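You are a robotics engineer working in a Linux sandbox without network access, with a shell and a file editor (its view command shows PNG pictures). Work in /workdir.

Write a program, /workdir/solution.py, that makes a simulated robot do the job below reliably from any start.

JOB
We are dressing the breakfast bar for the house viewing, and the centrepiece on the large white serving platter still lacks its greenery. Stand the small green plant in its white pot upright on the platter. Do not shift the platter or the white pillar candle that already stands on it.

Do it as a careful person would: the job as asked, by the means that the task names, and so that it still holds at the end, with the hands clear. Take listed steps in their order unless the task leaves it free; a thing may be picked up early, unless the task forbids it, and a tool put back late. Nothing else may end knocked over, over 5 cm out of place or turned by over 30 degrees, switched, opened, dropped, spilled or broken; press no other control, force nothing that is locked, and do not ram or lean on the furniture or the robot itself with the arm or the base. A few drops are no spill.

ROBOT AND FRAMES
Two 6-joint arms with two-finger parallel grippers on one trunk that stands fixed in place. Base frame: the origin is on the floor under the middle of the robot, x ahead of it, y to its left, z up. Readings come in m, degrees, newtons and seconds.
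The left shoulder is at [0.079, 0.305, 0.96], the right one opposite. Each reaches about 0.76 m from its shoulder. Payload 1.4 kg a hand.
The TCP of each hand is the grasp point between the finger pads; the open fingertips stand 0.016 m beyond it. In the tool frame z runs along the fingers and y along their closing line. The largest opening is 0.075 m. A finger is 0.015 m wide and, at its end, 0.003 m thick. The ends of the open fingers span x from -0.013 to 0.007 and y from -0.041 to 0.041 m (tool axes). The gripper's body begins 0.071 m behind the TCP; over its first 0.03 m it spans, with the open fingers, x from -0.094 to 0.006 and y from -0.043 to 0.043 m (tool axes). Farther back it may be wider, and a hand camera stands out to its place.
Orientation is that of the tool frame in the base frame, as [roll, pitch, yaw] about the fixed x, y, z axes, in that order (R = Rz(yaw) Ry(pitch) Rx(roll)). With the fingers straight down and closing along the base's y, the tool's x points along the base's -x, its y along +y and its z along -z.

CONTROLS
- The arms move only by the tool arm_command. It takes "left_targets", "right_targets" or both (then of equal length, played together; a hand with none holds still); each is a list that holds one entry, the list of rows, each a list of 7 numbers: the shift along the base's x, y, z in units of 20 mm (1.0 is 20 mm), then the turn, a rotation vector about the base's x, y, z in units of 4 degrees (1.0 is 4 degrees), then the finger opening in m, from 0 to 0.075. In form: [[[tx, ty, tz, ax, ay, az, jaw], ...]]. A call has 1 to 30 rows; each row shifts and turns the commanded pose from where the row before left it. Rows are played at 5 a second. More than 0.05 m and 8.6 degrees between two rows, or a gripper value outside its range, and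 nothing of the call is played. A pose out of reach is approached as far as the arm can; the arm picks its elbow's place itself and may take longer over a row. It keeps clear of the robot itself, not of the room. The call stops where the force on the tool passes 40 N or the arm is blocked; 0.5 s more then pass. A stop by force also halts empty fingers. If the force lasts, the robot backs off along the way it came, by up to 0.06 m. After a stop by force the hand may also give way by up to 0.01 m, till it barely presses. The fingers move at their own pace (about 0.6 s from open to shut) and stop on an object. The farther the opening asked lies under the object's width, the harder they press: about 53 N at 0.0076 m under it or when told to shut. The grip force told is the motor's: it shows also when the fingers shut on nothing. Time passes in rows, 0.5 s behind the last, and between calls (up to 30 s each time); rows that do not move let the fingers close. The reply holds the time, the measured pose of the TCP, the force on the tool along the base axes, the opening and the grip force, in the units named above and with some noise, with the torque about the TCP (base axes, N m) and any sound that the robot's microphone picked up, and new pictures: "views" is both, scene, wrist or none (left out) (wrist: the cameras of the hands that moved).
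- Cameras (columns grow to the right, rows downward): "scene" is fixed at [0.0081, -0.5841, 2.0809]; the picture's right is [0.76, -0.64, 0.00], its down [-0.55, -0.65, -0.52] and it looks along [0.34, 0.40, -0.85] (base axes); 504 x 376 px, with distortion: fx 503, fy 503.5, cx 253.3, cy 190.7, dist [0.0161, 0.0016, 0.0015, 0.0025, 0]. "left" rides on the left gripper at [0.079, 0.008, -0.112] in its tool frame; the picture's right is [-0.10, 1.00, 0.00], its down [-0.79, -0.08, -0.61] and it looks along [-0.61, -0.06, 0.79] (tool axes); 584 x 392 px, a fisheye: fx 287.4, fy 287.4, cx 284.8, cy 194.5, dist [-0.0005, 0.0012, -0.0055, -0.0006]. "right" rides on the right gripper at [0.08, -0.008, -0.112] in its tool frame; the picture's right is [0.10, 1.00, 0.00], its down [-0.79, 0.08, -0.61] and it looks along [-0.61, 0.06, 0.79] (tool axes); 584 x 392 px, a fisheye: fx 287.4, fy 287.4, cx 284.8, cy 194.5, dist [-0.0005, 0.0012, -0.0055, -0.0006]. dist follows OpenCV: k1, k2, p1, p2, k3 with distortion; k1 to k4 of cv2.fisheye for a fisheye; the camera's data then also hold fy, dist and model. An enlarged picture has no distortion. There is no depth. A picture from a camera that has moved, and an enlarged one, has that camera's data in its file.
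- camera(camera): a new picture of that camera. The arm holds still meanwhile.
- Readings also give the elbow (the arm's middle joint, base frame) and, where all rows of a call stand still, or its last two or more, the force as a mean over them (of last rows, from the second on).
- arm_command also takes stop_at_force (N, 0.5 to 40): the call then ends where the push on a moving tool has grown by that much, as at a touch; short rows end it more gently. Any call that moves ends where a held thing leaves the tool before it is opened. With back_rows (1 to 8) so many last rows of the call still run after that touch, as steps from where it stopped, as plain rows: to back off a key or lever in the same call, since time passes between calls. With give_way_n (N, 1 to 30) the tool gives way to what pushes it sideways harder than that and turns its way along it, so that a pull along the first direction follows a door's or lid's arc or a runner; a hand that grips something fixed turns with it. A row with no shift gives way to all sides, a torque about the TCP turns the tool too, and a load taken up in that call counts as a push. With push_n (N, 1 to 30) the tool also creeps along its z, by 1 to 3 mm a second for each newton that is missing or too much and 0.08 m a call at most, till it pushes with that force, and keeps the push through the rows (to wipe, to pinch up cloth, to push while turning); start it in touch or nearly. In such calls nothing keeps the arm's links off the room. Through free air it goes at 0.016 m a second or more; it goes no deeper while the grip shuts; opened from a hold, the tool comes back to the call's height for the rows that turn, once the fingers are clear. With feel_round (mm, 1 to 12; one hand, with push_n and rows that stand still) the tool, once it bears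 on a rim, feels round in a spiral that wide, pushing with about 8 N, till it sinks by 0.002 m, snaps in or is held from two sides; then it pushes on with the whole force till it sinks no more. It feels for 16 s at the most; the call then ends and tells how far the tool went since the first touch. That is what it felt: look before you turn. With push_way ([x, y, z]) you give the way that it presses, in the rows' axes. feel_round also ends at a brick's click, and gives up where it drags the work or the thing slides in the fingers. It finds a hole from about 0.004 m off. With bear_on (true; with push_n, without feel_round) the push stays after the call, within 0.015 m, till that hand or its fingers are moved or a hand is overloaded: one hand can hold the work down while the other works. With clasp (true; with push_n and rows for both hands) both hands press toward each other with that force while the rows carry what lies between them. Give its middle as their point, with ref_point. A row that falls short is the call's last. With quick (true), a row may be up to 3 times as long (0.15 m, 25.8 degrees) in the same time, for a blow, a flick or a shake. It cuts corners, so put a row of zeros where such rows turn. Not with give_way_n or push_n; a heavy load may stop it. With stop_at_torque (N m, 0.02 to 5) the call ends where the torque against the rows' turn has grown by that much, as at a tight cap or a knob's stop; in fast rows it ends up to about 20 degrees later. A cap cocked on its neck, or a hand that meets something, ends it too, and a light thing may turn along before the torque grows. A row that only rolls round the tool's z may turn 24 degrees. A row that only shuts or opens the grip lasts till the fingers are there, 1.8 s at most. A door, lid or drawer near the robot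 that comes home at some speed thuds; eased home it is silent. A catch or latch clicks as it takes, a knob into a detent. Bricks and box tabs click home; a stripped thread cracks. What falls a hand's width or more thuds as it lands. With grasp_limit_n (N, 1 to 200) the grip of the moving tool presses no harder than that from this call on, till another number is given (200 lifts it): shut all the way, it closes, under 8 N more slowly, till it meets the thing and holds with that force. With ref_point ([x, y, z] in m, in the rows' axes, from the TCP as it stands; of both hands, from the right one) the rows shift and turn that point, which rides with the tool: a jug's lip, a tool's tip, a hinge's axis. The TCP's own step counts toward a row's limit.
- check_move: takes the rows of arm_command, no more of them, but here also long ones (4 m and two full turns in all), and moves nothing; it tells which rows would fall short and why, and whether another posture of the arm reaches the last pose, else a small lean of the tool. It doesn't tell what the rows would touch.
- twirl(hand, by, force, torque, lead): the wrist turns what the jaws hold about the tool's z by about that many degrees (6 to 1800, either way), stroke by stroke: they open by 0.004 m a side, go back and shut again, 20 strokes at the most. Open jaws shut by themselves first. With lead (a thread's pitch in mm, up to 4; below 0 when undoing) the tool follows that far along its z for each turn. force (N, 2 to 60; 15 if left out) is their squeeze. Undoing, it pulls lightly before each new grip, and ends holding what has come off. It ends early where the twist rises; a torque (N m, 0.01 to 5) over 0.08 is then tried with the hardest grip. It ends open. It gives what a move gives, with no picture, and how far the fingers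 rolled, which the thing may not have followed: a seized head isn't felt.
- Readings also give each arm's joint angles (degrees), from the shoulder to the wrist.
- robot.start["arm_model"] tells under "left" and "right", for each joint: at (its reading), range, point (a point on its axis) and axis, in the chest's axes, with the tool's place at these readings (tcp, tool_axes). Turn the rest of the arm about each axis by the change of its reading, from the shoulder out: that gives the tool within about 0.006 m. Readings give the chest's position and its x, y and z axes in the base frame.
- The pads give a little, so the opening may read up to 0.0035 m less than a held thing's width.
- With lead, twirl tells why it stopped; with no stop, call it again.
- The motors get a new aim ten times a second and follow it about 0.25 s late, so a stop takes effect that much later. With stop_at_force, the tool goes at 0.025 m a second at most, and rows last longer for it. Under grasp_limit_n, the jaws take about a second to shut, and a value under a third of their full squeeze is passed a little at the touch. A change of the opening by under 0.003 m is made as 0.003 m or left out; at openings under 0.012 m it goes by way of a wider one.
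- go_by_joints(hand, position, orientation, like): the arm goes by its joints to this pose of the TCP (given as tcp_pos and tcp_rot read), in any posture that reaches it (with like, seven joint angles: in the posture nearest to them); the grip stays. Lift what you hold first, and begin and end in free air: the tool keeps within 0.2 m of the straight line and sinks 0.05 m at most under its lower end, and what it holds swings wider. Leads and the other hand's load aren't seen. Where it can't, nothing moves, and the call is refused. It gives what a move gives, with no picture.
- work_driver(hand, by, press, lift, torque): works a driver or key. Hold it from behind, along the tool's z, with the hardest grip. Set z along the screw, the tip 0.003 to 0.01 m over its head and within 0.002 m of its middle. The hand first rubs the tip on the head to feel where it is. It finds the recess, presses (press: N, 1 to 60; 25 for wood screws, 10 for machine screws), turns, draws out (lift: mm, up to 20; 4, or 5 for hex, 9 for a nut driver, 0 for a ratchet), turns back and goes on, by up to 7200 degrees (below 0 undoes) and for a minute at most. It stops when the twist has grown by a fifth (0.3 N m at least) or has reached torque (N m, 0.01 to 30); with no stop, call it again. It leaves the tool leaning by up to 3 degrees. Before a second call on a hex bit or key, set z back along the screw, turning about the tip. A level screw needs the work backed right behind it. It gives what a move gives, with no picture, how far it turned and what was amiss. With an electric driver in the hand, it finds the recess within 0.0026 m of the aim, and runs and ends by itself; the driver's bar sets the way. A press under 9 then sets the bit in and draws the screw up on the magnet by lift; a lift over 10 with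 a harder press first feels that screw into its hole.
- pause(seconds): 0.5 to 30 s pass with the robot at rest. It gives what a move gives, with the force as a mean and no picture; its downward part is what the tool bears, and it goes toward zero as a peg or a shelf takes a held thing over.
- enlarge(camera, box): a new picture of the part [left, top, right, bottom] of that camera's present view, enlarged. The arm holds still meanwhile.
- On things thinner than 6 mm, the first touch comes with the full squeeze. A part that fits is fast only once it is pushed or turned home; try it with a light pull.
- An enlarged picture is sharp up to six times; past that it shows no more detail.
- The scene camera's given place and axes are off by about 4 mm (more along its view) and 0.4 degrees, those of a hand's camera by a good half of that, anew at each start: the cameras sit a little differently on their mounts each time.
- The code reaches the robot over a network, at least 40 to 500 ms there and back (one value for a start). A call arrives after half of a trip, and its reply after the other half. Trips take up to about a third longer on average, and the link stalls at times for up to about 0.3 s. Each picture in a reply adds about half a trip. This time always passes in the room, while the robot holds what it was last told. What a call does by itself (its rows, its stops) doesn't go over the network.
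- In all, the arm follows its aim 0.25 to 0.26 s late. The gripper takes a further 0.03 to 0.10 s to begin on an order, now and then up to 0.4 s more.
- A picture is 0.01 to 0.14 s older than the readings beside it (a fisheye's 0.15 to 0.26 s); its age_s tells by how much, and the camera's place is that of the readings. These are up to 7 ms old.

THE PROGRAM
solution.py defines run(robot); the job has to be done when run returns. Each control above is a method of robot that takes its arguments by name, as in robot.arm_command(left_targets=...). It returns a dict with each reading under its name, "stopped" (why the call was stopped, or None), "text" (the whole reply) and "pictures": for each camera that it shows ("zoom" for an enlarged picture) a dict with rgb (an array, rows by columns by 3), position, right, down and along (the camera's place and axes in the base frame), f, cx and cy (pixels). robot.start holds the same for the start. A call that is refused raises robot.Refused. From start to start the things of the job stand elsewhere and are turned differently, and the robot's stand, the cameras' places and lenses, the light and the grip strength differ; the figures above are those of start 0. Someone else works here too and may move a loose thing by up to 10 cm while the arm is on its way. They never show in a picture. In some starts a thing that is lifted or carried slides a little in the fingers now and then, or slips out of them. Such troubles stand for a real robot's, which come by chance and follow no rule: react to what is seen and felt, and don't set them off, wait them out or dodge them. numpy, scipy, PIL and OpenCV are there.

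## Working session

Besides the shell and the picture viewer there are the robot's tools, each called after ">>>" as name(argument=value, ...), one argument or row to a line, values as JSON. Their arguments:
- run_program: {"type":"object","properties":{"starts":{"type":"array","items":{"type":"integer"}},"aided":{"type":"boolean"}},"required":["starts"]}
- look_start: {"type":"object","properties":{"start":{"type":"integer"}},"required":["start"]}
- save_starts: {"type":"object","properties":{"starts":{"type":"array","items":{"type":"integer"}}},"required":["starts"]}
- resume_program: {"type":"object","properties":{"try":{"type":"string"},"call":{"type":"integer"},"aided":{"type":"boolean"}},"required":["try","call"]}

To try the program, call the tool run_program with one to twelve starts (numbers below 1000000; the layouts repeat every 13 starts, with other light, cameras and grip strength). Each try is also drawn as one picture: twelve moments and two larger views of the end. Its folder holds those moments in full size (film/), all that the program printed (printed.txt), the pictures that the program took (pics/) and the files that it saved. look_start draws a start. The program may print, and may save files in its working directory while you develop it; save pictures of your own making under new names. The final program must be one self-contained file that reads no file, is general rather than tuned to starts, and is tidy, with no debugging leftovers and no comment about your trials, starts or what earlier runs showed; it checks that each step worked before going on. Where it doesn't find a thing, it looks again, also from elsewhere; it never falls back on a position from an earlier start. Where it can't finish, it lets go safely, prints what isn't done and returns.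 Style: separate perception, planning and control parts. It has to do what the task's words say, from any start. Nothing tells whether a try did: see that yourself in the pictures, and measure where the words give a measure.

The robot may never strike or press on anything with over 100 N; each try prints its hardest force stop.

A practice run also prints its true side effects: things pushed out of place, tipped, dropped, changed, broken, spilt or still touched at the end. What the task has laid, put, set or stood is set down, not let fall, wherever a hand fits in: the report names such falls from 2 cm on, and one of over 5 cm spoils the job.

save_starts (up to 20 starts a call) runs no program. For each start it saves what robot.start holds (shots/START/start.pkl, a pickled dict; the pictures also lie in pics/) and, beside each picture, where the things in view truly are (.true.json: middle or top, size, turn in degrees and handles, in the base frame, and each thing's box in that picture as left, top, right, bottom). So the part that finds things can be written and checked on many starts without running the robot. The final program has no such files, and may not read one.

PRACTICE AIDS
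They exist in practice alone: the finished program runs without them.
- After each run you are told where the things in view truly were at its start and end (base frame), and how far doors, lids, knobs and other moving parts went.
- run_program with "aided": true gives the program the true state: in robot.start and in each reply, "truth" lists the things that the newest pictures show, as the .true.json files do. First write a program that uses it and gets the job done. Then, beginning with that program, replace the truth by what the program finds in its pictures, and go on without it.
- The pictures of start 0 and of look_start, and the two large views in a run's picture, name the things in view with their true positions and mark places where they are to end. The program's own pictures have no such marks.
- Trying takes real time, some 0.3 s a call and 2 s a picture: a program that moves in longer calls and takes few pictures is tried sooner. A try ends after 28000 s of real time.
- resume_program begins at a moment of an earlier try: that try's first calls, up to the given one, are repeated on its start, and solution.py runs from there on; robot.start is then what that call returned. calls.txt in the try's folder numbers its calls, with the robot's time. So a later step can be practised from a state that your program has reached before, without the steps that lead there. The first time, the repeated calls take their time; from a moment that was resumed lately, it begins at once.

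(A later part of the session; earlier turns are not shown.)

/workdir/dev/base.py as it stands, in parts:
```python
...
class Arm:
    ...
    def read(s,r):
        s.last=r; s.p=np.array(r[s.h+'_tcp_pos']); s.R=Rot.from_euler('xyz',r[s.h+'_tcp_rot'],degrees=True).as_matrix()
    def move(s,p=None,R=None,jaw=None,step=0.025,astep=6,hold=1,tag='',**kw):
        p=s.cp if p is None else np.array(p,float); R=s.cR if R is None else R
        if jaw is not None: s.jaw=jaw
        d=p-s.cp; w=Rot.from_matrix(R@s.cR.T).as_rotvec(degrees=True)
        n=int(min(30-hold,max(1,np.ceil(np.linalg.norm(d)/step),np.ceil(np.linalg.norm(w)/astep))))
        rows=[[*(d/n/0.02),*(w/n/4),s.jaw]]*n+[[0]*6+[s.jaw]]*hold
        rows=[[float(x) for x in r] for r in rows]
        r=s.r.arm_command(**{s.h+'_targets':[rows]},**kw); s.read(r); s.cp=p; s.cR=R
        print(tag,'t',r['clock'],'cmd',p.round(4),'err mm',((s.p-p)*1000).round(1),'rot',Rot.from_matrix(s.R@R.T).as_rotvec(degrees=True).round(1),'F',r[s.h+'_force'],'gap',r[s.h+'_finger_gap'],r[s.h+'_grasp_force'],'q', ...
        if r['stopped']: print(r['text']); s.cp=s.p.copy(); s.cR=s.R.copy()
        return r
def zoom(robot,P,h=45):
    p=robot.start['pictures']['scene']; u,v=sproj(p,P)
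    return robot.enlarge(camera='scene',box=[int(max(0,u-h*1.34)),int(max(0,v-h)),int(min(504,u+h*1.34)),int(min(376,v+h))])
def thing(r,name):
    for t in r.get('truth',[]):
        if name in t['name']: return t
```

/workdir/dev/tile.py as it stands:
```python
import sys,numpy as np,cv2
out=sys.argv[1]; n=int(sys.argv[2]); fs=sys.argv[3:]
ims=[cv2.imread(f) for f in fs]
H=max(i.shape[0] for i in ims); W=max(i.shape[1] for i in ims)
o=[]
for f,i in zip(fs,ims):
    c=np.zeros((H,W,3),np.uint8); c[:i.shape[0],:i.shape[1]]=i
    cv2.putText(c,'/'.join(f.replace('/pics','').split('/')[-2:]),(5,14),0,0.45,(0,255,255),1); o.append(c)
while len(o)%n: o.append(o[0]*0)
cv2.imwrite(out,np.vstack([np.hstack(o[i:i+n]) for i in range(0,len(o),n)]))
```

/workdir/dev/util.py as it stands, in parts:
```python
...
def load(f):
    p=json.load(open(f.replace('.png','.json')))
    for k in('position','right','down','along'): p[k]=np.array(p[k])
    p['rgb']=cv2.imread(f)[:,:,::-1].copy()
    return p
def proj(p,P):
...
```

View /workdir/dev/t.png

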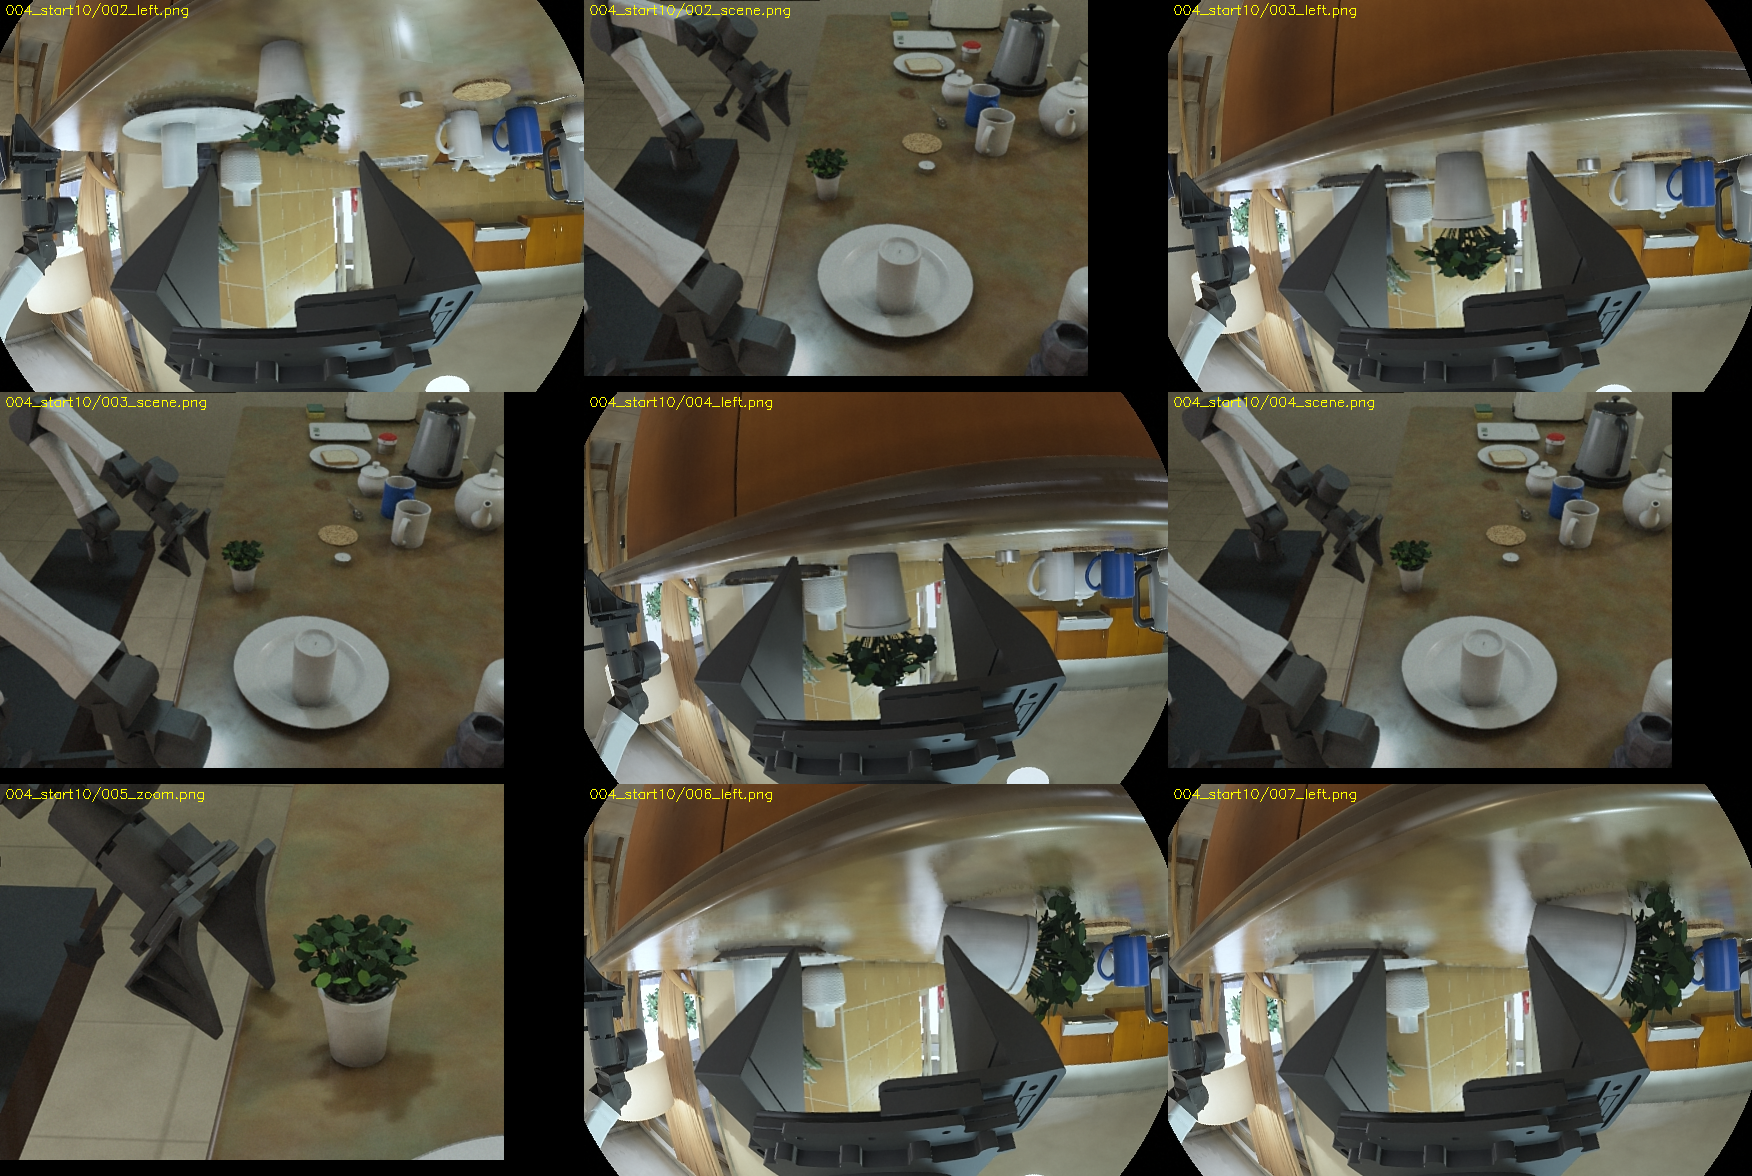

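View /workdir/dev/t2.png

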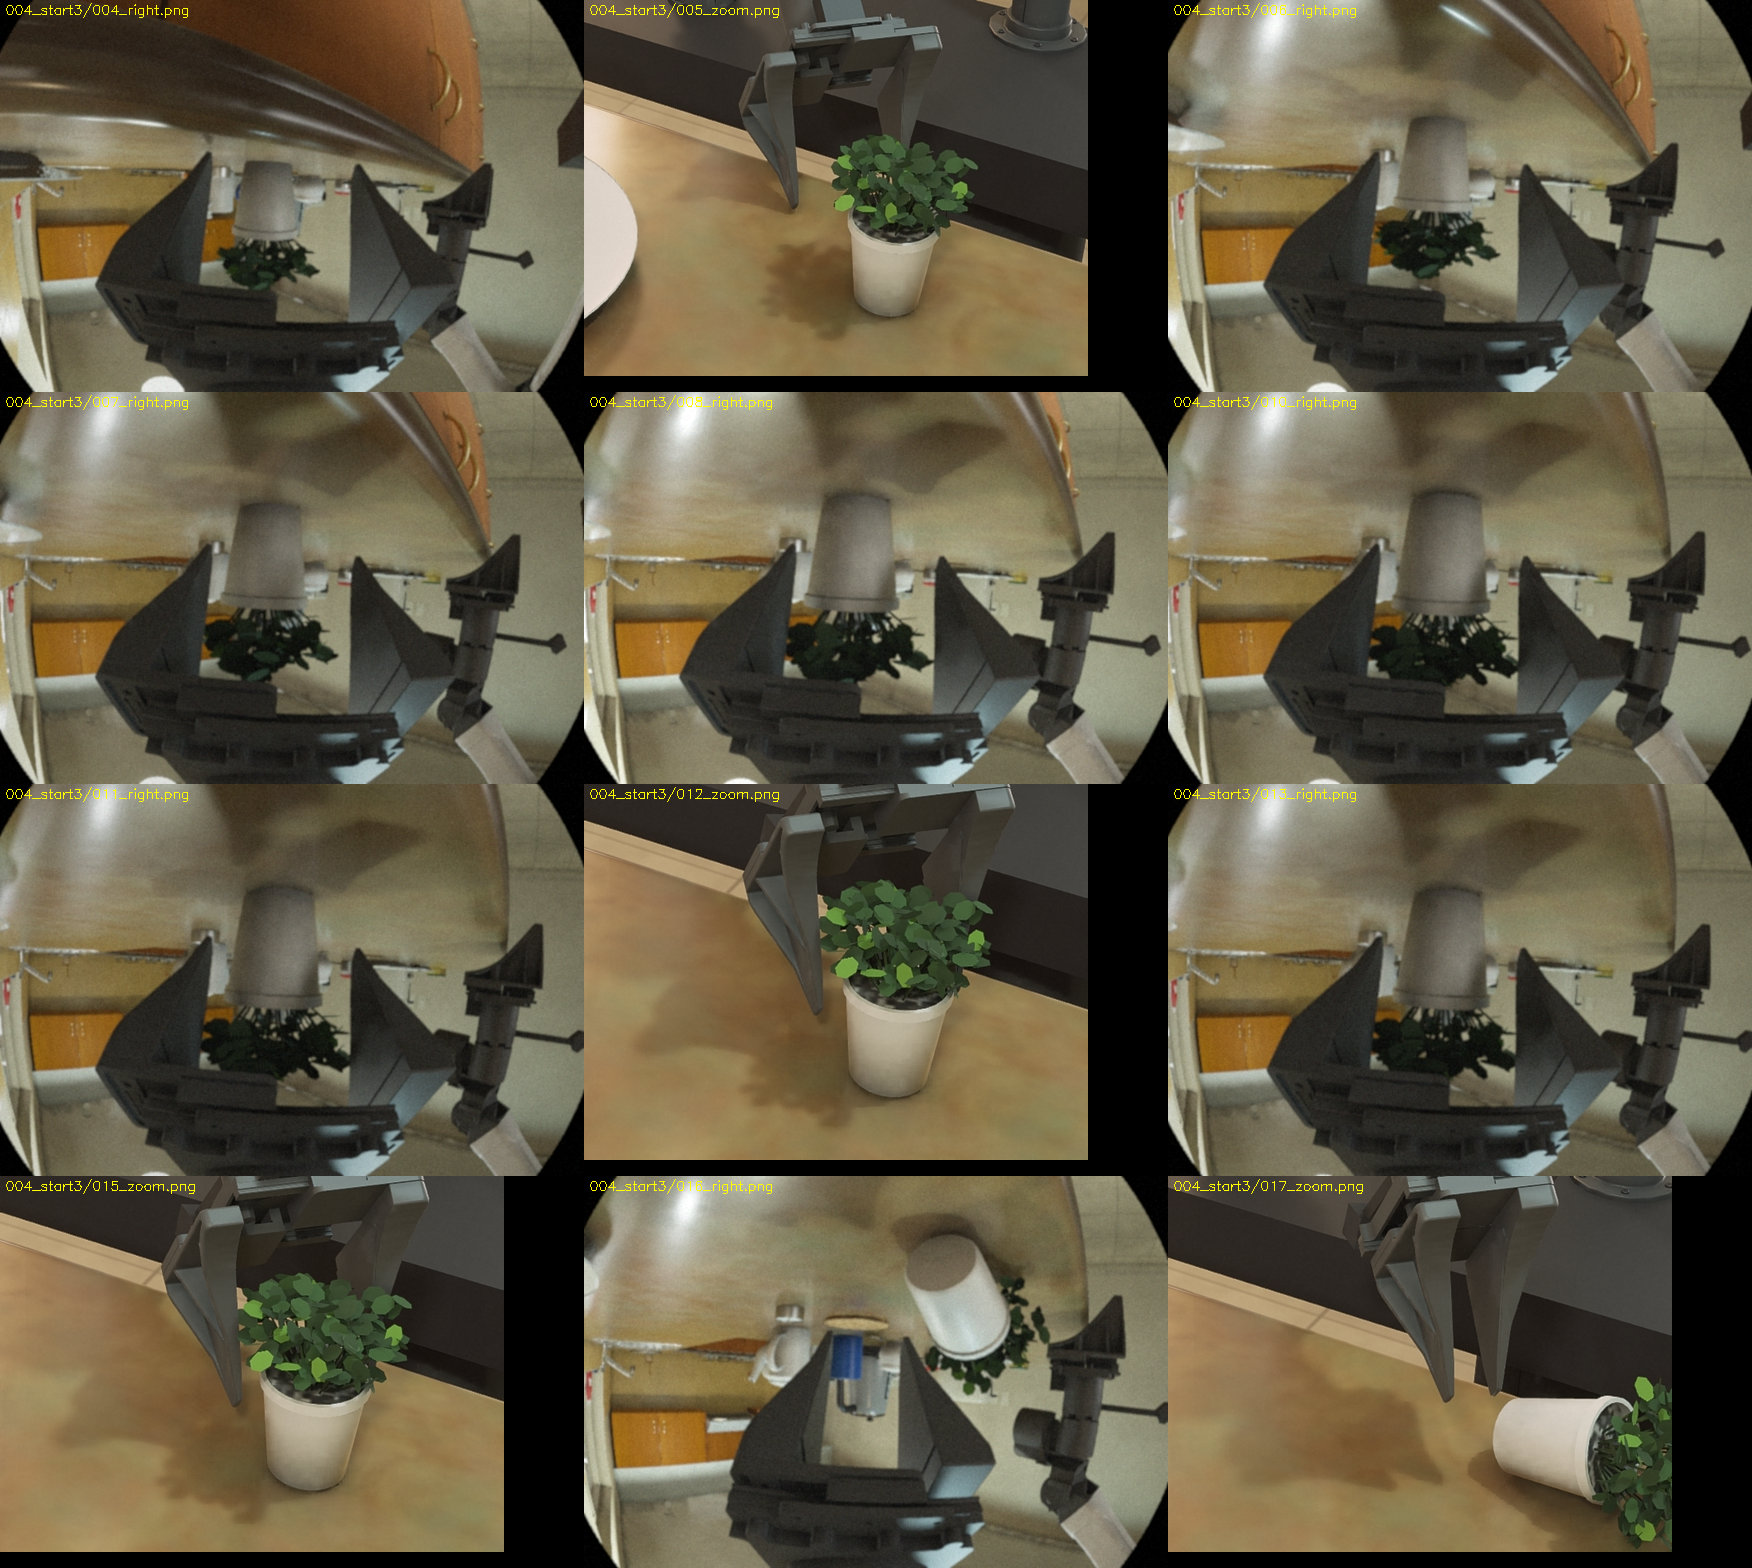

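```bash
cd /workdir; cat > dev/meas2.py <<'E'
from util import *
from scipy.spatial.transform import Rotation as Rot
p=load('runs/003_start10/pics/003_zoom.png')
T=np.array([0.2923, 0.3762, 0.8844])
# orthographic re-sampling on the plane of the near finger's inner face
S=5000
xs=np.arange(-0.14,0.14,1/S); zs=np.arange(0.16,-0.03,-1/S)
X,Z=np.meshgrid(xs,zs)
P=np.stack([T[0]+X,0*X+T[1]-0.04,T[2]+Z],-1)
uv=proj(p,P).astype(np.float32)
im=cv2.remap(p['rgb'][:,:,::-1],uv[...,0],uv[...,1],cv2.INTER_CUBIC)
im=(255*(im/255.)**0.6).astype(np.uint8)
for x in np.arange(-0.14,0.141,0.02):
    u=int((x+0.14)*S); cv2.line(im,(u,0),(u,im.shape[0]),(0,255,255),1); cv2.putText(im,f'{-x:.2f}',(u+2,15),0,.5,(0,0,255),1)
for z in np.arange(-0.02,0.161,0.02):
    v=int((0.16-z)*S); cv2.line(im,(0,v),(im.shape[1],v),(0,255,255),1); cv2.putText(im,f'{-z:.2f}',(2,v-3),0,.5,(0,0,255),1)
cv2.imwrite('dev/t.png',im)
E
python3 dev/meas2.py
```

```text
(no output)
```

View /workdir/dev/t.png

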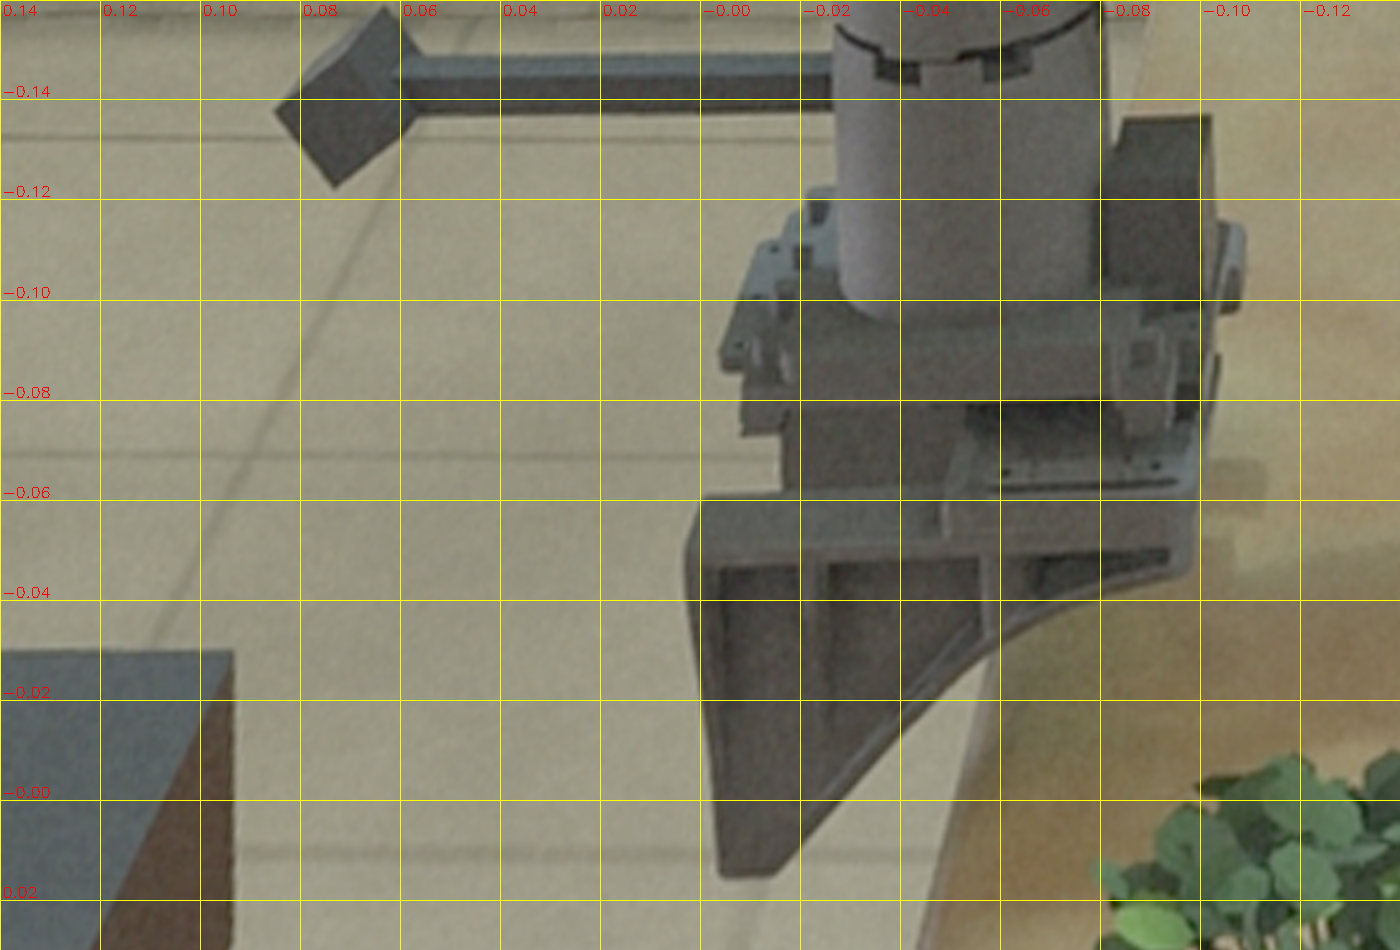

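View /workdir/runs/004_start10/film.png

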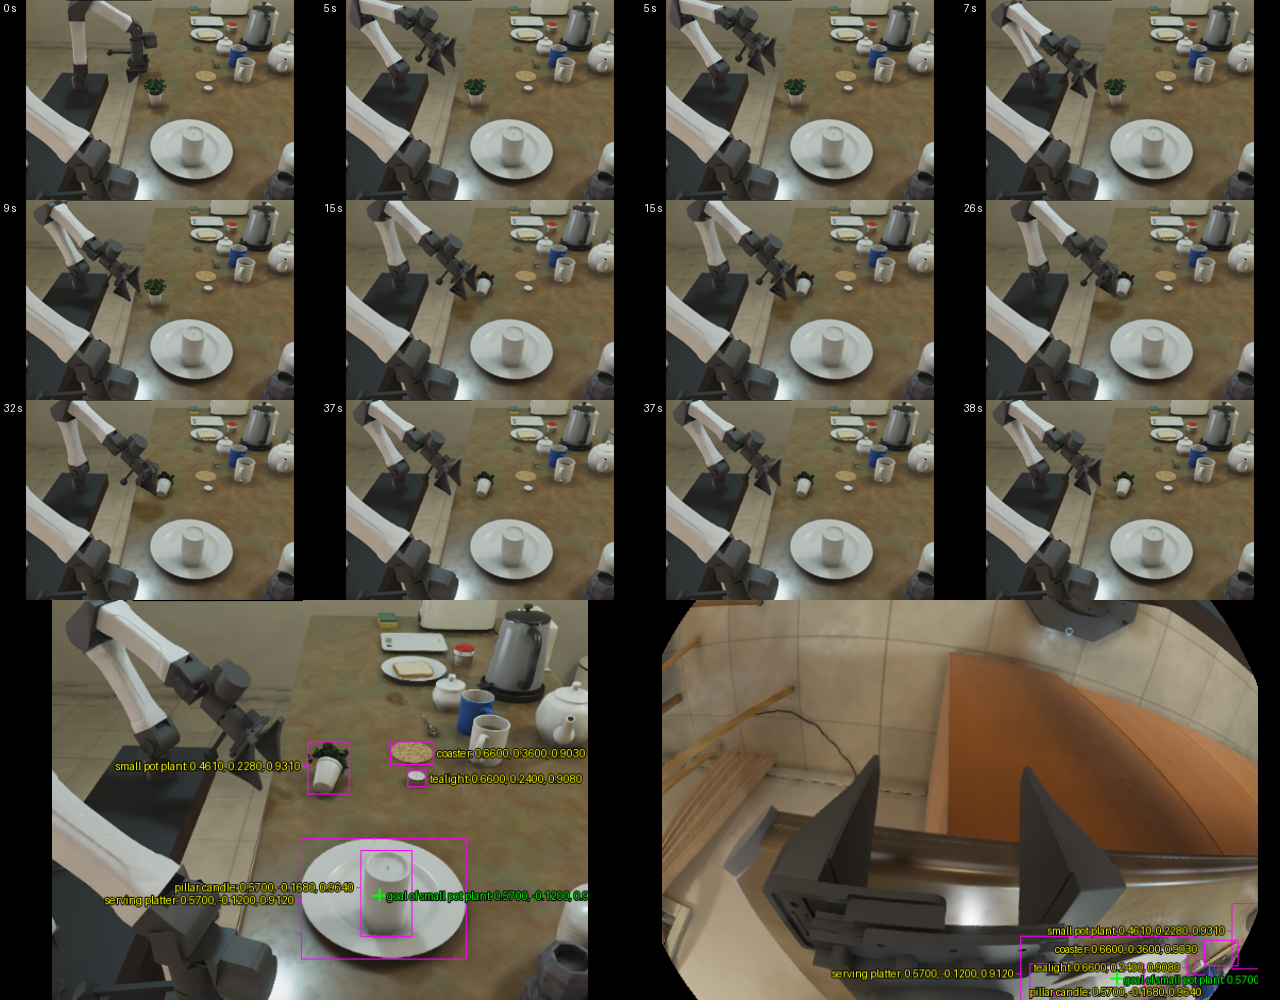

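```bash
cd /workdir; cat > dev/kin.py <<'E'
import pickle,numpy as np
from scipy.spatial.transform import Rotation as Rot
S=pickle.load(open('/workdir/shots/0/start.pkl','rb'))
def rodr(a,t):
    K=np.array([[0,-a[2],a[1]],[a[2],0,-a[0]],[-a[1],a[0],0]]); return np.eye(3)+np.sin(t)*K+(1-np.cos(t))*K@K
class Kin:
    def __init__(s,start,hand):
        m=start['arm_model'][hand]; k=[0,1,3,4,5,6]; c=np.array(start['chest position'])
        s.q0=np.radians(m['at'])[k]; s.lim=np.radians(m['range'])[k]; s.pt=np.array(m['point'])[k]+c
        s.ax=np.array(m['axis'])[k]; s.ax/=np.linalg.norm(s.ax,axis=1)[:,None]
        s.p0=np.array(m['tcp'])+c; s.R0=np.array(m['tool_axes']).T
    def fk(s,q):
        R=np.eye(3); t=np.zeros(3); pts=[]; axs=[]
        for i in range(6):
            pts.append(R@s.pt[i]+t); axs.append(R@s.ax[i])
            Q=rodr(s.ax[i],q[i]-s.q0[i]); t=t+R@(s.pt[i]-Q@s.pt[i]); R=R@Q
        return R@s.p0+t,R@s.R0,np.array(pts),np.array(axs)
    def ik(s,p,R,q,n=60):
        q=q.copy()
        for _ in range(n):
            P,Q,pts,axs=s.fk(q); e=np.r_[p-P,0.2*Rot.from_matrix(R@Q.T).as_rotvec()]
            if np.linalg.norm(e)<2e-4: return q
            J=np.vstack([np.cross(axs,P-pts).T,0.2*axs.T])
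            d=J.T@np.linalg.solve(J@J.T+1e-4*np.eye(6),e); d*=min(1,0.4/np.abs(d).max())
            q=np.clip(q+d,s.lim[:,0]+[0,0,.3,0,0,0],s.lim[:,1])
        return None
def toolR(pitch,head):
    p,h=np.radians(pitch),np.radians(head)
    z=np.array([np.cos(p)*np.cos(h),np.cos(p)*np.sin(h),-np.sin(p)]); y=np.array([-np.sin(h),np.cos(h),0])
    return np.stack([np.cross(y,z),y,z],1)
def flipR(phi,head): return toolR(180-phi,head+180)
LAY=[((0.641,0.074),(0.57,-0.17)),((0.669,0.183),(0.57,-0.07)),((0.42,0.138),(0.52,-0.12)),((0.443,0.053),(0.57,-0.22)),((0.488,0.301),(0.57,-0.07)),((0.479,0.115),(0.57,-0.17)),((0.548,0.048),(0.52,-0.22)),((0.547,0.161),(0.57,-0.17)),((0.481,0.025),(0.57,-0.22)),((0.472,0.019),(0.57,-0.27)),((0.433,0.135),(0.57,-0.12)),((0.515,0.202),(0.57,-0.17)),((0.542,0.068),(0.57,-0.27))]
if __name__=='__main__':
    K={h:Kin(S,h) for h in('left','right')}
    def feas(h,xy,phi):
        k=K[h]; o=[]
        for hd in range(-180,180,5):
            R=flipR(phi,hd); p=np.array([*xy,0.935])
            for j7 in(-1.6,1.6):
                q=k.q0.copy(); q[0]=np.arctan2(p[1]-k.pt[0][1],p[0]-k.pt[0][0])*k.ax[0][2]; q[5]=j7; q[1]=.5;q[2]=1.5;q[3]=.5
                q=k.ik(p,R,q,30)
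                if q is not None: o.append(hd); break
        rs=[]
        for x in o:
            if rs and rs[-1][1]==x-5: rs[-1][1]=x
            else: rs.append([x,x])
        return rs
    for i,(P,C) in enumerate(LAY):
        for h in K: print(i,h,'pick',feas(h,P,47),'place',feas(h,(C[0],C[1]+.055),47))
E
time python3 dev/kin.py
```

```text
0 left pick [] place []
0 right pick [] place [[-50, -35], [75, 90]]
1 left pick [] place [[-90, -90], [25, 25]]
1 right pick [] place [[-30, -30], [85, 90]]
2 left pick [[-120, -75], [25, 70]] place [[-100, -95], [20, 20]]
2 right pick [[-15, -5], [110, 115]] place [[-50, -30], [85, 105]]
3 left pick [[-120, -85], [20, 50]] place []
3 right pick [[-30, -15], [100, 115]] place [[-60, -40], [70, 90]]
4 left pick [[-90, -55], [55, 90]] place [[-90, -90], [25, 25]]
4 right pick [] place [[-30, -30], [85, 90]]
5 left pick [[-110, -80], [30, 60]] place []
5 right pick [[-15, -15], [105, 105]] place [[-50, -35], [75, 90]]
6 left pick [[-95, -85], [30, 40]] place []
6 right pick [] place [[-65, -40], [70, 100]]
7 left pick [[-95, -70], [40, 60]] place []
7 right pick [] place [[-50, -35], [75, 90]]
8 left pick [[-110, -90], [20, 45]] place []
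8 right pick [[-35, -20], [95, 110]] place [[-60, -40], [70, 90]]
9 left pick [[-115, -90], [20, 45]] place []
9 right pick [[-35, -20], [95, 110]] place [[-65, -45], [65, 85]]
10 left pick [[-115, -75], [30, 70]] place []
10 right pick [[-15, -10], [105, 110]] place [[-40, -30], [80, 90]]
11 left pick [[-95, -65], [40, 70]] place []
11 right pick [] place [[-50, -35], [75, 90]]
12 left pick [[-100, -80], [30, 45]] place []
12 right pick [] place [[-65, -45], [65, 85]]
real	1m20.183s
user	1m19.928s
sys	0m0.110s
```

```bash
cd /workdir; python3 - <<'E'
s=open('dev/base.py').read()
s=s.replace("""        p=s.cp if p is None else np.array(p,float); R=s.cR if R is None else R
        if jaw is not None: s.jaw=jaw
        d=p-s.cp; w=Rot.from_matrix(R@s.cR.T).as_rotvec(degrees=True)""","""        still=p is None and R is None
        p=s.cp if p is None else np.array(p,float); R=s.cR if R is None else R
        if jaw is not None: s.jaw=jaw
        d=p-s.p; w=Rot.from_matrix(R@s.R.T).as_rotvec(degrees=True)
        if still: d=d*0; w=w*0""").replace("if r['stopped']: print(r['text']); s.cp","if r['stopped']: s.cp")
s+='''
def rel(a,r,tag=''):
    t=thing(r,'plant')
    if t is None: print('  no plant'); return
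    z=a.R[:,2].copy(); f=np.cross(a.R[:,1],[0,0,1]); f/=np.linalg.norm(f); l=np.cross([0,0,1],f); d=np.array(t['centre'])-a.p
    print('   REL',tag,'fwd %.1f lat %.1f tcpz %.1f'%(d@f*1000,d@l*1000,(a.p[2]-.9)*1000),t['centre'],'yaw',t['yaw'],'tilt',t['tilt'])
'''
open('dev/base.py','w').write(s)
E
cat > dev/exp2.py <<'E'
def run(robot):
    s=robot.start
    P=np.array(thing(s,'plant')['centre'])
    a=Arm(robot,'left')
    h=-15; f=np.array([np.cos(np.radians(h)),np.sin(np.radians(h)),0])
    a.move([a.p[0]-0.02,a.p[1],1.0],tag='up')
    G=np.array([P[0],P[1],0.925]); R=toolR(10,h)
    a.move(G-0.09*f+[0,0,0.1],toolR(25,h),tag='above')
    r=a.move(G-0.08*f+[0,0,0.01],R,views='wrist',tag='pre',stop_at_force=12); rel(a,r)
    P=np.array(thing(r,'plant')['centre']);G=np.array([P[0],P[1],0.925])
    for d in(0.04,0.02,0.01,0.0):
        r=a.move(G-d*f,R,step=0.01,views='wrist',tag=f'in {d}',stop_at_force=12); rel(a,r)
    zoom(robot,G-0.03*f+[0,0,.03],55)
    for j in (0.065,0.058,0.052,0.046,0.03):
        r=a.move(jaw=j,views='wrist',hold=3,tag='close',grasp_limit_n=15); rel(a,r)
        if r['left_grasp_force']>8: break
    zoom(robot,G-0.03*f+[0,0,.03],55)
    r=robot.pause(seconds=1); print(r['text'])
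    r=a.move(a.cp+[0,0,0.04],step=0.01,views='wrist',hold=3,tag='lift'); rel(a,r)
    r=robot.pause(seconds=1); print(r['text'])
    zoom(robot,G-0.03*f+[0,0,0.05],55)
    r=a.move(a.cp-[0,0,0.04],step=0.01,views='wrist',hold=3,tag='down'); rel(a,r)
    r=a.move(jaw=0.075,views='wrist',hold=4,tag='open'); rel(a,r)
    r=a.move(a.cp-0.07*f,step=0.01,views='wrist',tag='back'); rel(a,r)
E
cat dev/base.py dev/exp2.py > solution.py
```

```text
(no output)
```

>>> run_program(
  starts=[10],
  aided=true,
)

```text
start 10: the program ran to its end; ended at 42 s after 20 calls; force stops 0; side effects: none; picture: runs/005_start10/film.png
truly, at the start (base frame, m): small pot plant middle [0.433, 0.135, 0.955], turned 95.0 degrees; serving platter middle [0.57, -0.12, 0.912], turned -90.0 degrees; pillar candle middle [0.57, -0.168, 0.964], turned -90.0 degrees; coaster middle [0.66, 0.36, 0.903], turned -90.0 degrees; tealight middle [0.66, 0.24, 0.908], turned -90.0 degrees; bar cupboard right door middle [0.388, 0.244, 0.492], turned to 0.0 degrees (shut 0.0, open 92.0); teaspoon middle [0.715, 0.51, 0.907], turned -82.0 degrees
truly, at the end (base frame, m): small pot plant middle [0.437, 0.144, 0.955], turned 96.0 degrees; serving platter middle [0.57, -0.12, 0.912], turned -90.0 degrees; pillar candle middle [0.57, -0.168, 0.964], turned -90.0 degrees; tealight middle [0.66, 0.24, 0.908], turned -90.0 degrees; coaster middle [0.66, 0.36, 0.903], turned -90.0 degrees
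truly, parts that move: bar cupboard right door turns from 0 (shut) to 92 (open) degrees: 0 at the start, 0 to 0 on the way, 0 at the end
1
left_tcp_pos: [0.4351, 0.1343, 0.9265]
left_tcp_rot: [-178.5, 80.2, 166.4]
left_force: [-1.7, 0.3, 0.3]
left_mean force: [-1.37, 0.16, 0.56]
left_ft_torque: [-0.03, -0.04, 0.03]
left_finger_gap: 0.052
left_grasp_force: 10.2
left_joint angles: [29.1, 5.8, 0.0, 155.0, -60.7, 103.6, 2.7]
left_elbow: [0.101, 0.277, 1.223]
right_tcp_pos: [0.293, -0.3761, 0.8842]
right_tcp_rot: [179.7, 0.2, -179.6]
right_force: [-0.2, 0.3, -0.1]
right_mean force: [-0.17, 0.05, 0.0]
right_ft_torque: [0.02, 0.03, 0.04]
right_finger_gap: 0.0751
right_grasp_force: 0.1
right_joint angles: [-15.5, 7.4, 0.0, 119.1, 53.5, 89.7, -15.9]
right_elbow: [0.112, -0.314, 1.2219]
chest position: [-0.0, 0.0001, 0.9599]
chest axes: [[1.0, 0.0, 0.0], [0.0, 1.0, 0.0], [0.0, 0.0, 1.0]]
lift t 32.4 cmd [0.433 0.135 0.965] err mm [ -4.6   2.2 -15.6] rot [ 1.3  2.4 -0.4] F [0.7, 0.3, -4.2] gap 0.052 10.0 q [29.2, -3.8, 0.0, 152.5, -45.7, 103.6, 2.5] STOP None
   REL  fwd 8.8 lat 4.3 tcpz 49.4 [0.438, 0.139, 0.979] yaw 90.0 tilt 10
clock: 34.3
left_tcp_pos: [0.4284, 0.1372, 0.9496]
left_tcp_rot: [177.4, 77.4, 162.1]
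left_force: [1.2, -0.5, -4.8]
left_mean force: [0.44, 0.26, -4.33]
left_ft_torque: [-0.07, -0.02, -0.01]
left_finger_gap: 0.0517
left_grasp_force: 10.2
left_joint angles: [29.2, -3.8, 0.0, 152.5, -45.6, 103.6, 2.5]
left_elbow: [0.062, 0.299, 1.2229]
right_tcp_pos: [0.293, -0.3761, 0.8842]
right_tcp_rot: [179.7, 0.2, -179.6]
right_force: [0.1, 0.4, 0.3]
right_mean force: [-0.01, 0.08, 0.23]
right_ft_torque: [0.04, 0.07, 0.01]
right_finger_gap: 0.0751
right_grasp_force: 0.1
right_joint angles: [-15.5, 7.4, 0.0, 119.1, 53.5, 89.7, -15.9]
right_elbow: [0.112, -0.314, 1.2219]
chest position: [-0.0, 0.0001, 0.9599]
chest axes: [[1.0, 0.0, 0.0], [0.0, 1.0, 0.0], [0.0, 0.0, 1.0]]
down t 36.8 cmd [0.433 0.135 0.925] err mm [ 3.4 -0.6  7. ] rot [-0.1 -0.5  0.2] F [0.4, 0.7, 2.1] gap 0.0517 9.9 q [29.1, 4.7, 0.0, 154.6, -59.5, 104.1, 2.4] STOP None
   REL  fwd 7.9 lat 3.7 tcpz 32.0 [0.445, 0.136, 0.963] yaw 90.0 tilt 7
open t 38.9 cmd [0.433 0.135 0.925] err mm [ 4.1 -0.7  9.6] rot [-0.4 -1.1  0.6] F [-0.4, 1.2, 0.3] gap 0.0748 0.0 q [29.4, 4.7, 0.0, 154.5, -60.2, 104.8, 2.4] STOP None
   REL  fwd 6.2 lat 7.5 tcpz 34.6 [0.445, 0.14, 0.957] yaw 89.0 tilt 6
back t 41.7 cmd [0.3654 0.1531 0.925 ] err mm [ 3.9 -1.6  8.8] rot [-0.7 -1.8 -0.3] F [3.3, -1.9, -2.6] gap 0.0748 0.1 q [34.2, -10.2, 0.0, 169.5, -60.8, 108.6, 3.0] STOP None
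   REL  fwd 67.3 lat 10.6 tcpz 33.8 [0.437, 0.144, 0.955] yaw 96.0 tilt 0
```

```bash
cd /workdir; d=$(ls -d runs/*|tail -1); grep -E "^(up|above|mid|pre|in |close|lift|down|open|back|   REL|left_mean|left_ft)" $d/printed.txt | cut -c1-260;  python3 dev/tile.py dev/t.png 3 $(ls $d/pics/*.png | tail -n +4 | sed -n '1p;3p;5,14p')
```

```text
up t 1.9 cmd [0.2723 0.3762 1.    ] err mm [ 0.4 -0.9 -2.4] rot [-0.3  0.6  0.1] F [-2.0, -0.8, -2.7] gap 0.0751 0.0 q [-16.5, -0.3, 0.0, 101.0, 80.0, 89.6, -16.9] STOP None
above t 5.3 cmd [0.3461 0.1583 1.025 ] err mm [-0.3  0.4  4.6] rot [-0.2 -0.5 -0.1] F [0.6, -0.6, 1.1] gap 0.0751 0.0 q [34.1, -34.3, 0.0, 139.7, 10.3, 107.3, 8.2] STOP None
pre t 10.1 cmd [0.3557 0.1557 0.935 ] err mm [ 1.3 -3.5 -1.1] rot [-0.3 -0.1  0.1] F [0.0, 1.0, 2.4] gap 0.0751 0.1 q [36.3, -15.8, 0.0, 170.1, -53.8, 111.0, 4.1] STOP None
   REL  fwd 77.9 lat 2.9 tcpz 33.9 [0.433, 0.135, 0.955] yaw 95.0 tilt 0
in 0.04 t 12.8 cmd [0.3944 0.1454 0.925 ] err mm [-3.3  3.7 -3.7] rot [0.5 0.3 0.4] F [-1.5, 0.8, 2.0] gap 0.0751 0.1 q [31.9, -2.6, 0.0, 164.8, -61.3, 107.1, 2.9] STOP None
   REL  fwd 44.1 lat -3.1 tcpz 21.3 [0.433, 0.135, 0.955] yaw 95.0 tilt 0
in 0.02 t 15.0 cmd [0.4137 0.1402 0.925 ] err mm [-0.1 -0.2  4.4] rot [-0.1 -0.6  0.1] F [-3.0, -0.2, 1.4] gap 0.0751 0.0 q [30.7, 0.9, 0.0, 159.8, -61.0, 105.6, 2.6] STOP None
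   REL  fwd 20.0 lat 0.2 tcpz 29.4 [0.433, 0.135, 0.955] yaw 95.0 tilt 0
in 0.01 t 16.6 cmd [0.4233 0.1376 0.925 ] err mm [-1.4  1.5 -3.8] rot [ 0.2  0.5 -0.2] F [-2.3, 0.9, 2.2] gap 0.0751 0.1 q [29.6, 4.1, 0.0, 158.1, -61.4, 104.1, 2.6] STOP None
   REL  fwd 11.8 lat -1.0 tcpz 21.2 [0.433, 0.135, 0.955] yaw 95.0 tilt 0
in 0.0 t 18.3 cmd [0.433 0.135 0.925] err mm [ 1.9 -0.5  2.5] rot [-0.2 -0.3  0.2] F [-2.6, 1.4, 0.2] gap 0.0751 0.0 q [29.3, 5.5, 0.0, 155.1, -60.6, 104.3, 2.6] STOP None
   REL  fwd 1.2 lat -0.2 tcpz 27.5 [0.436, 0.134, 0.955] yaw 92.0 tilt 1
close t 21.1 cmd [0.433 0.135 0.925] err mm [ 2.3 -0.1  1. ] rot [-0.2 -0.2  0.1] F [-1.9, 1.0, 1.7] gap 0.0649 0.3 q [29.1, 5.8, 0.0, 155.0, -60.7, 103.9, 2.6] STOP None
   REL  fwd 3.1 lat -1.1 tcpz 26.0 [0.438, 0.133, 0.956] yaw 90.0 tilt 2
close t 23.6 cmd [0.433 0.135 0.925] err mm [ 2.  -0.7  1.5] rot [-0.3 -0.1 -0.2] F [-1.2, 0.2, 0.6] gap 0.0592 0.0 q [29.1, 5.8, 0.0, 155.0, -60.7, 103.7, 2.7] STOP None
   REL  fwd 6.3 lat 3.5 tcpz 26.5 [0.442, 0.136, 0.957] yaw 89.0 tilt 5
close t 25.7 cmd [0.433 0.135 0.925] err mm [ 2.  -0.7  1.5] rot [-0.3 -0.1 -0.2] F [-0.9, 0.8, 0.5] gap 0.053 0.1 q [29.1, 5.8, 0.0, 155.0, -60.7, 103.7, 2.7] STOP None
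   REL  fwd 7.3 lat 3.7 tcpz 26.5 [0.443, 0.136, 0.957] yaw 90.0 tilt 7
close t 27.7 cmd [0.433 0.135 0.925] err mm [ 2.1 -0.7  1.5] rot [-0.3 -0.1 -0.1] F [-1.1, 0.8, 0.7] gap 0.052 10.2 q [29.1, 5.8, 0.0, 155.0, -60.7, 103.7, 2.7] STOP None
   REL  fwd 7.2 lat 3.7 tcpz 26.5 [0.443, 0.136, 0.958] yaw 90.0 tilt 7
left_mean force: [-1.37, 0.16, 0.56]
left_ft_torque: [-0.03, -0.04, 0.03]
lift t 32.4 cmd [0.433 0.135 0.965] err mm [ -4.6   2.2 -15.6] rot [ 1.3  2.4 -0.4] F [0.7, 0.3, -4.2] gap 0.052 10.0 q [29.2, -3.8, 0.0, 152.5, -45.7, 103.6, 2.5] STOP None
   REL  fwd 8.8 lat 4.3 tcpz 49.4 [0.438, 0.139, 0.979] yaw 90.0 tilt 10
left_mean force: [0.44, 0.26, -4.33]
left_ft_torque: [-0.07, -0.02, -0.01]
down t 36.8 cmd [0.433 0.135 0.925] err mm [ 3.4 -0.6  7. ] rot [-0.1 -0.5  0.2] F [0.4, 0.7, 2.1] gap 0.0517 9.9 q [29.1, 4.7, 0.0, 154.6, -59.5, 104.1, 2.4] STOP None
   REL  fwd 7.9 lat 3.7 tcpz 32.0 [0.445, 0.136, 0.963] yaw 90.0 tilt 7
open t 38.9 cmd [0.433 0.135 0.925] err mm [ 4.1 -0.7  9.6] rot [-0.4 -1.1  0.6] F [-0.4, 1.2, 0.3] gap 0.0748 0.0 q [29.4, 4.7, 0.0, 154.5, -60.2, 104.8, 2.4] STOP None
   REL  fwd 6.2 lat 7.5 tcpz 34.6 [0.445, 0.14, 0.957] yaw 89.0 tilt 6
back t 41.7 cmd [0.3654 0.1531 0.925 ] err mm [ 3.9 -1.6  8.8] rot [-0.7 -1.8 -0.3] F [3.3, -1.9, -2.6] gap 0.0748 0.1 q [34.2, -10.2, 0.0, 169.5, -60.8, 108.6, 3.0] STOP None
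   REL  fwd 67.3 lat 10.6 tcpz 33.8 [0.437, 0.144, 0.955] yaw 96.0 tilt 0
```

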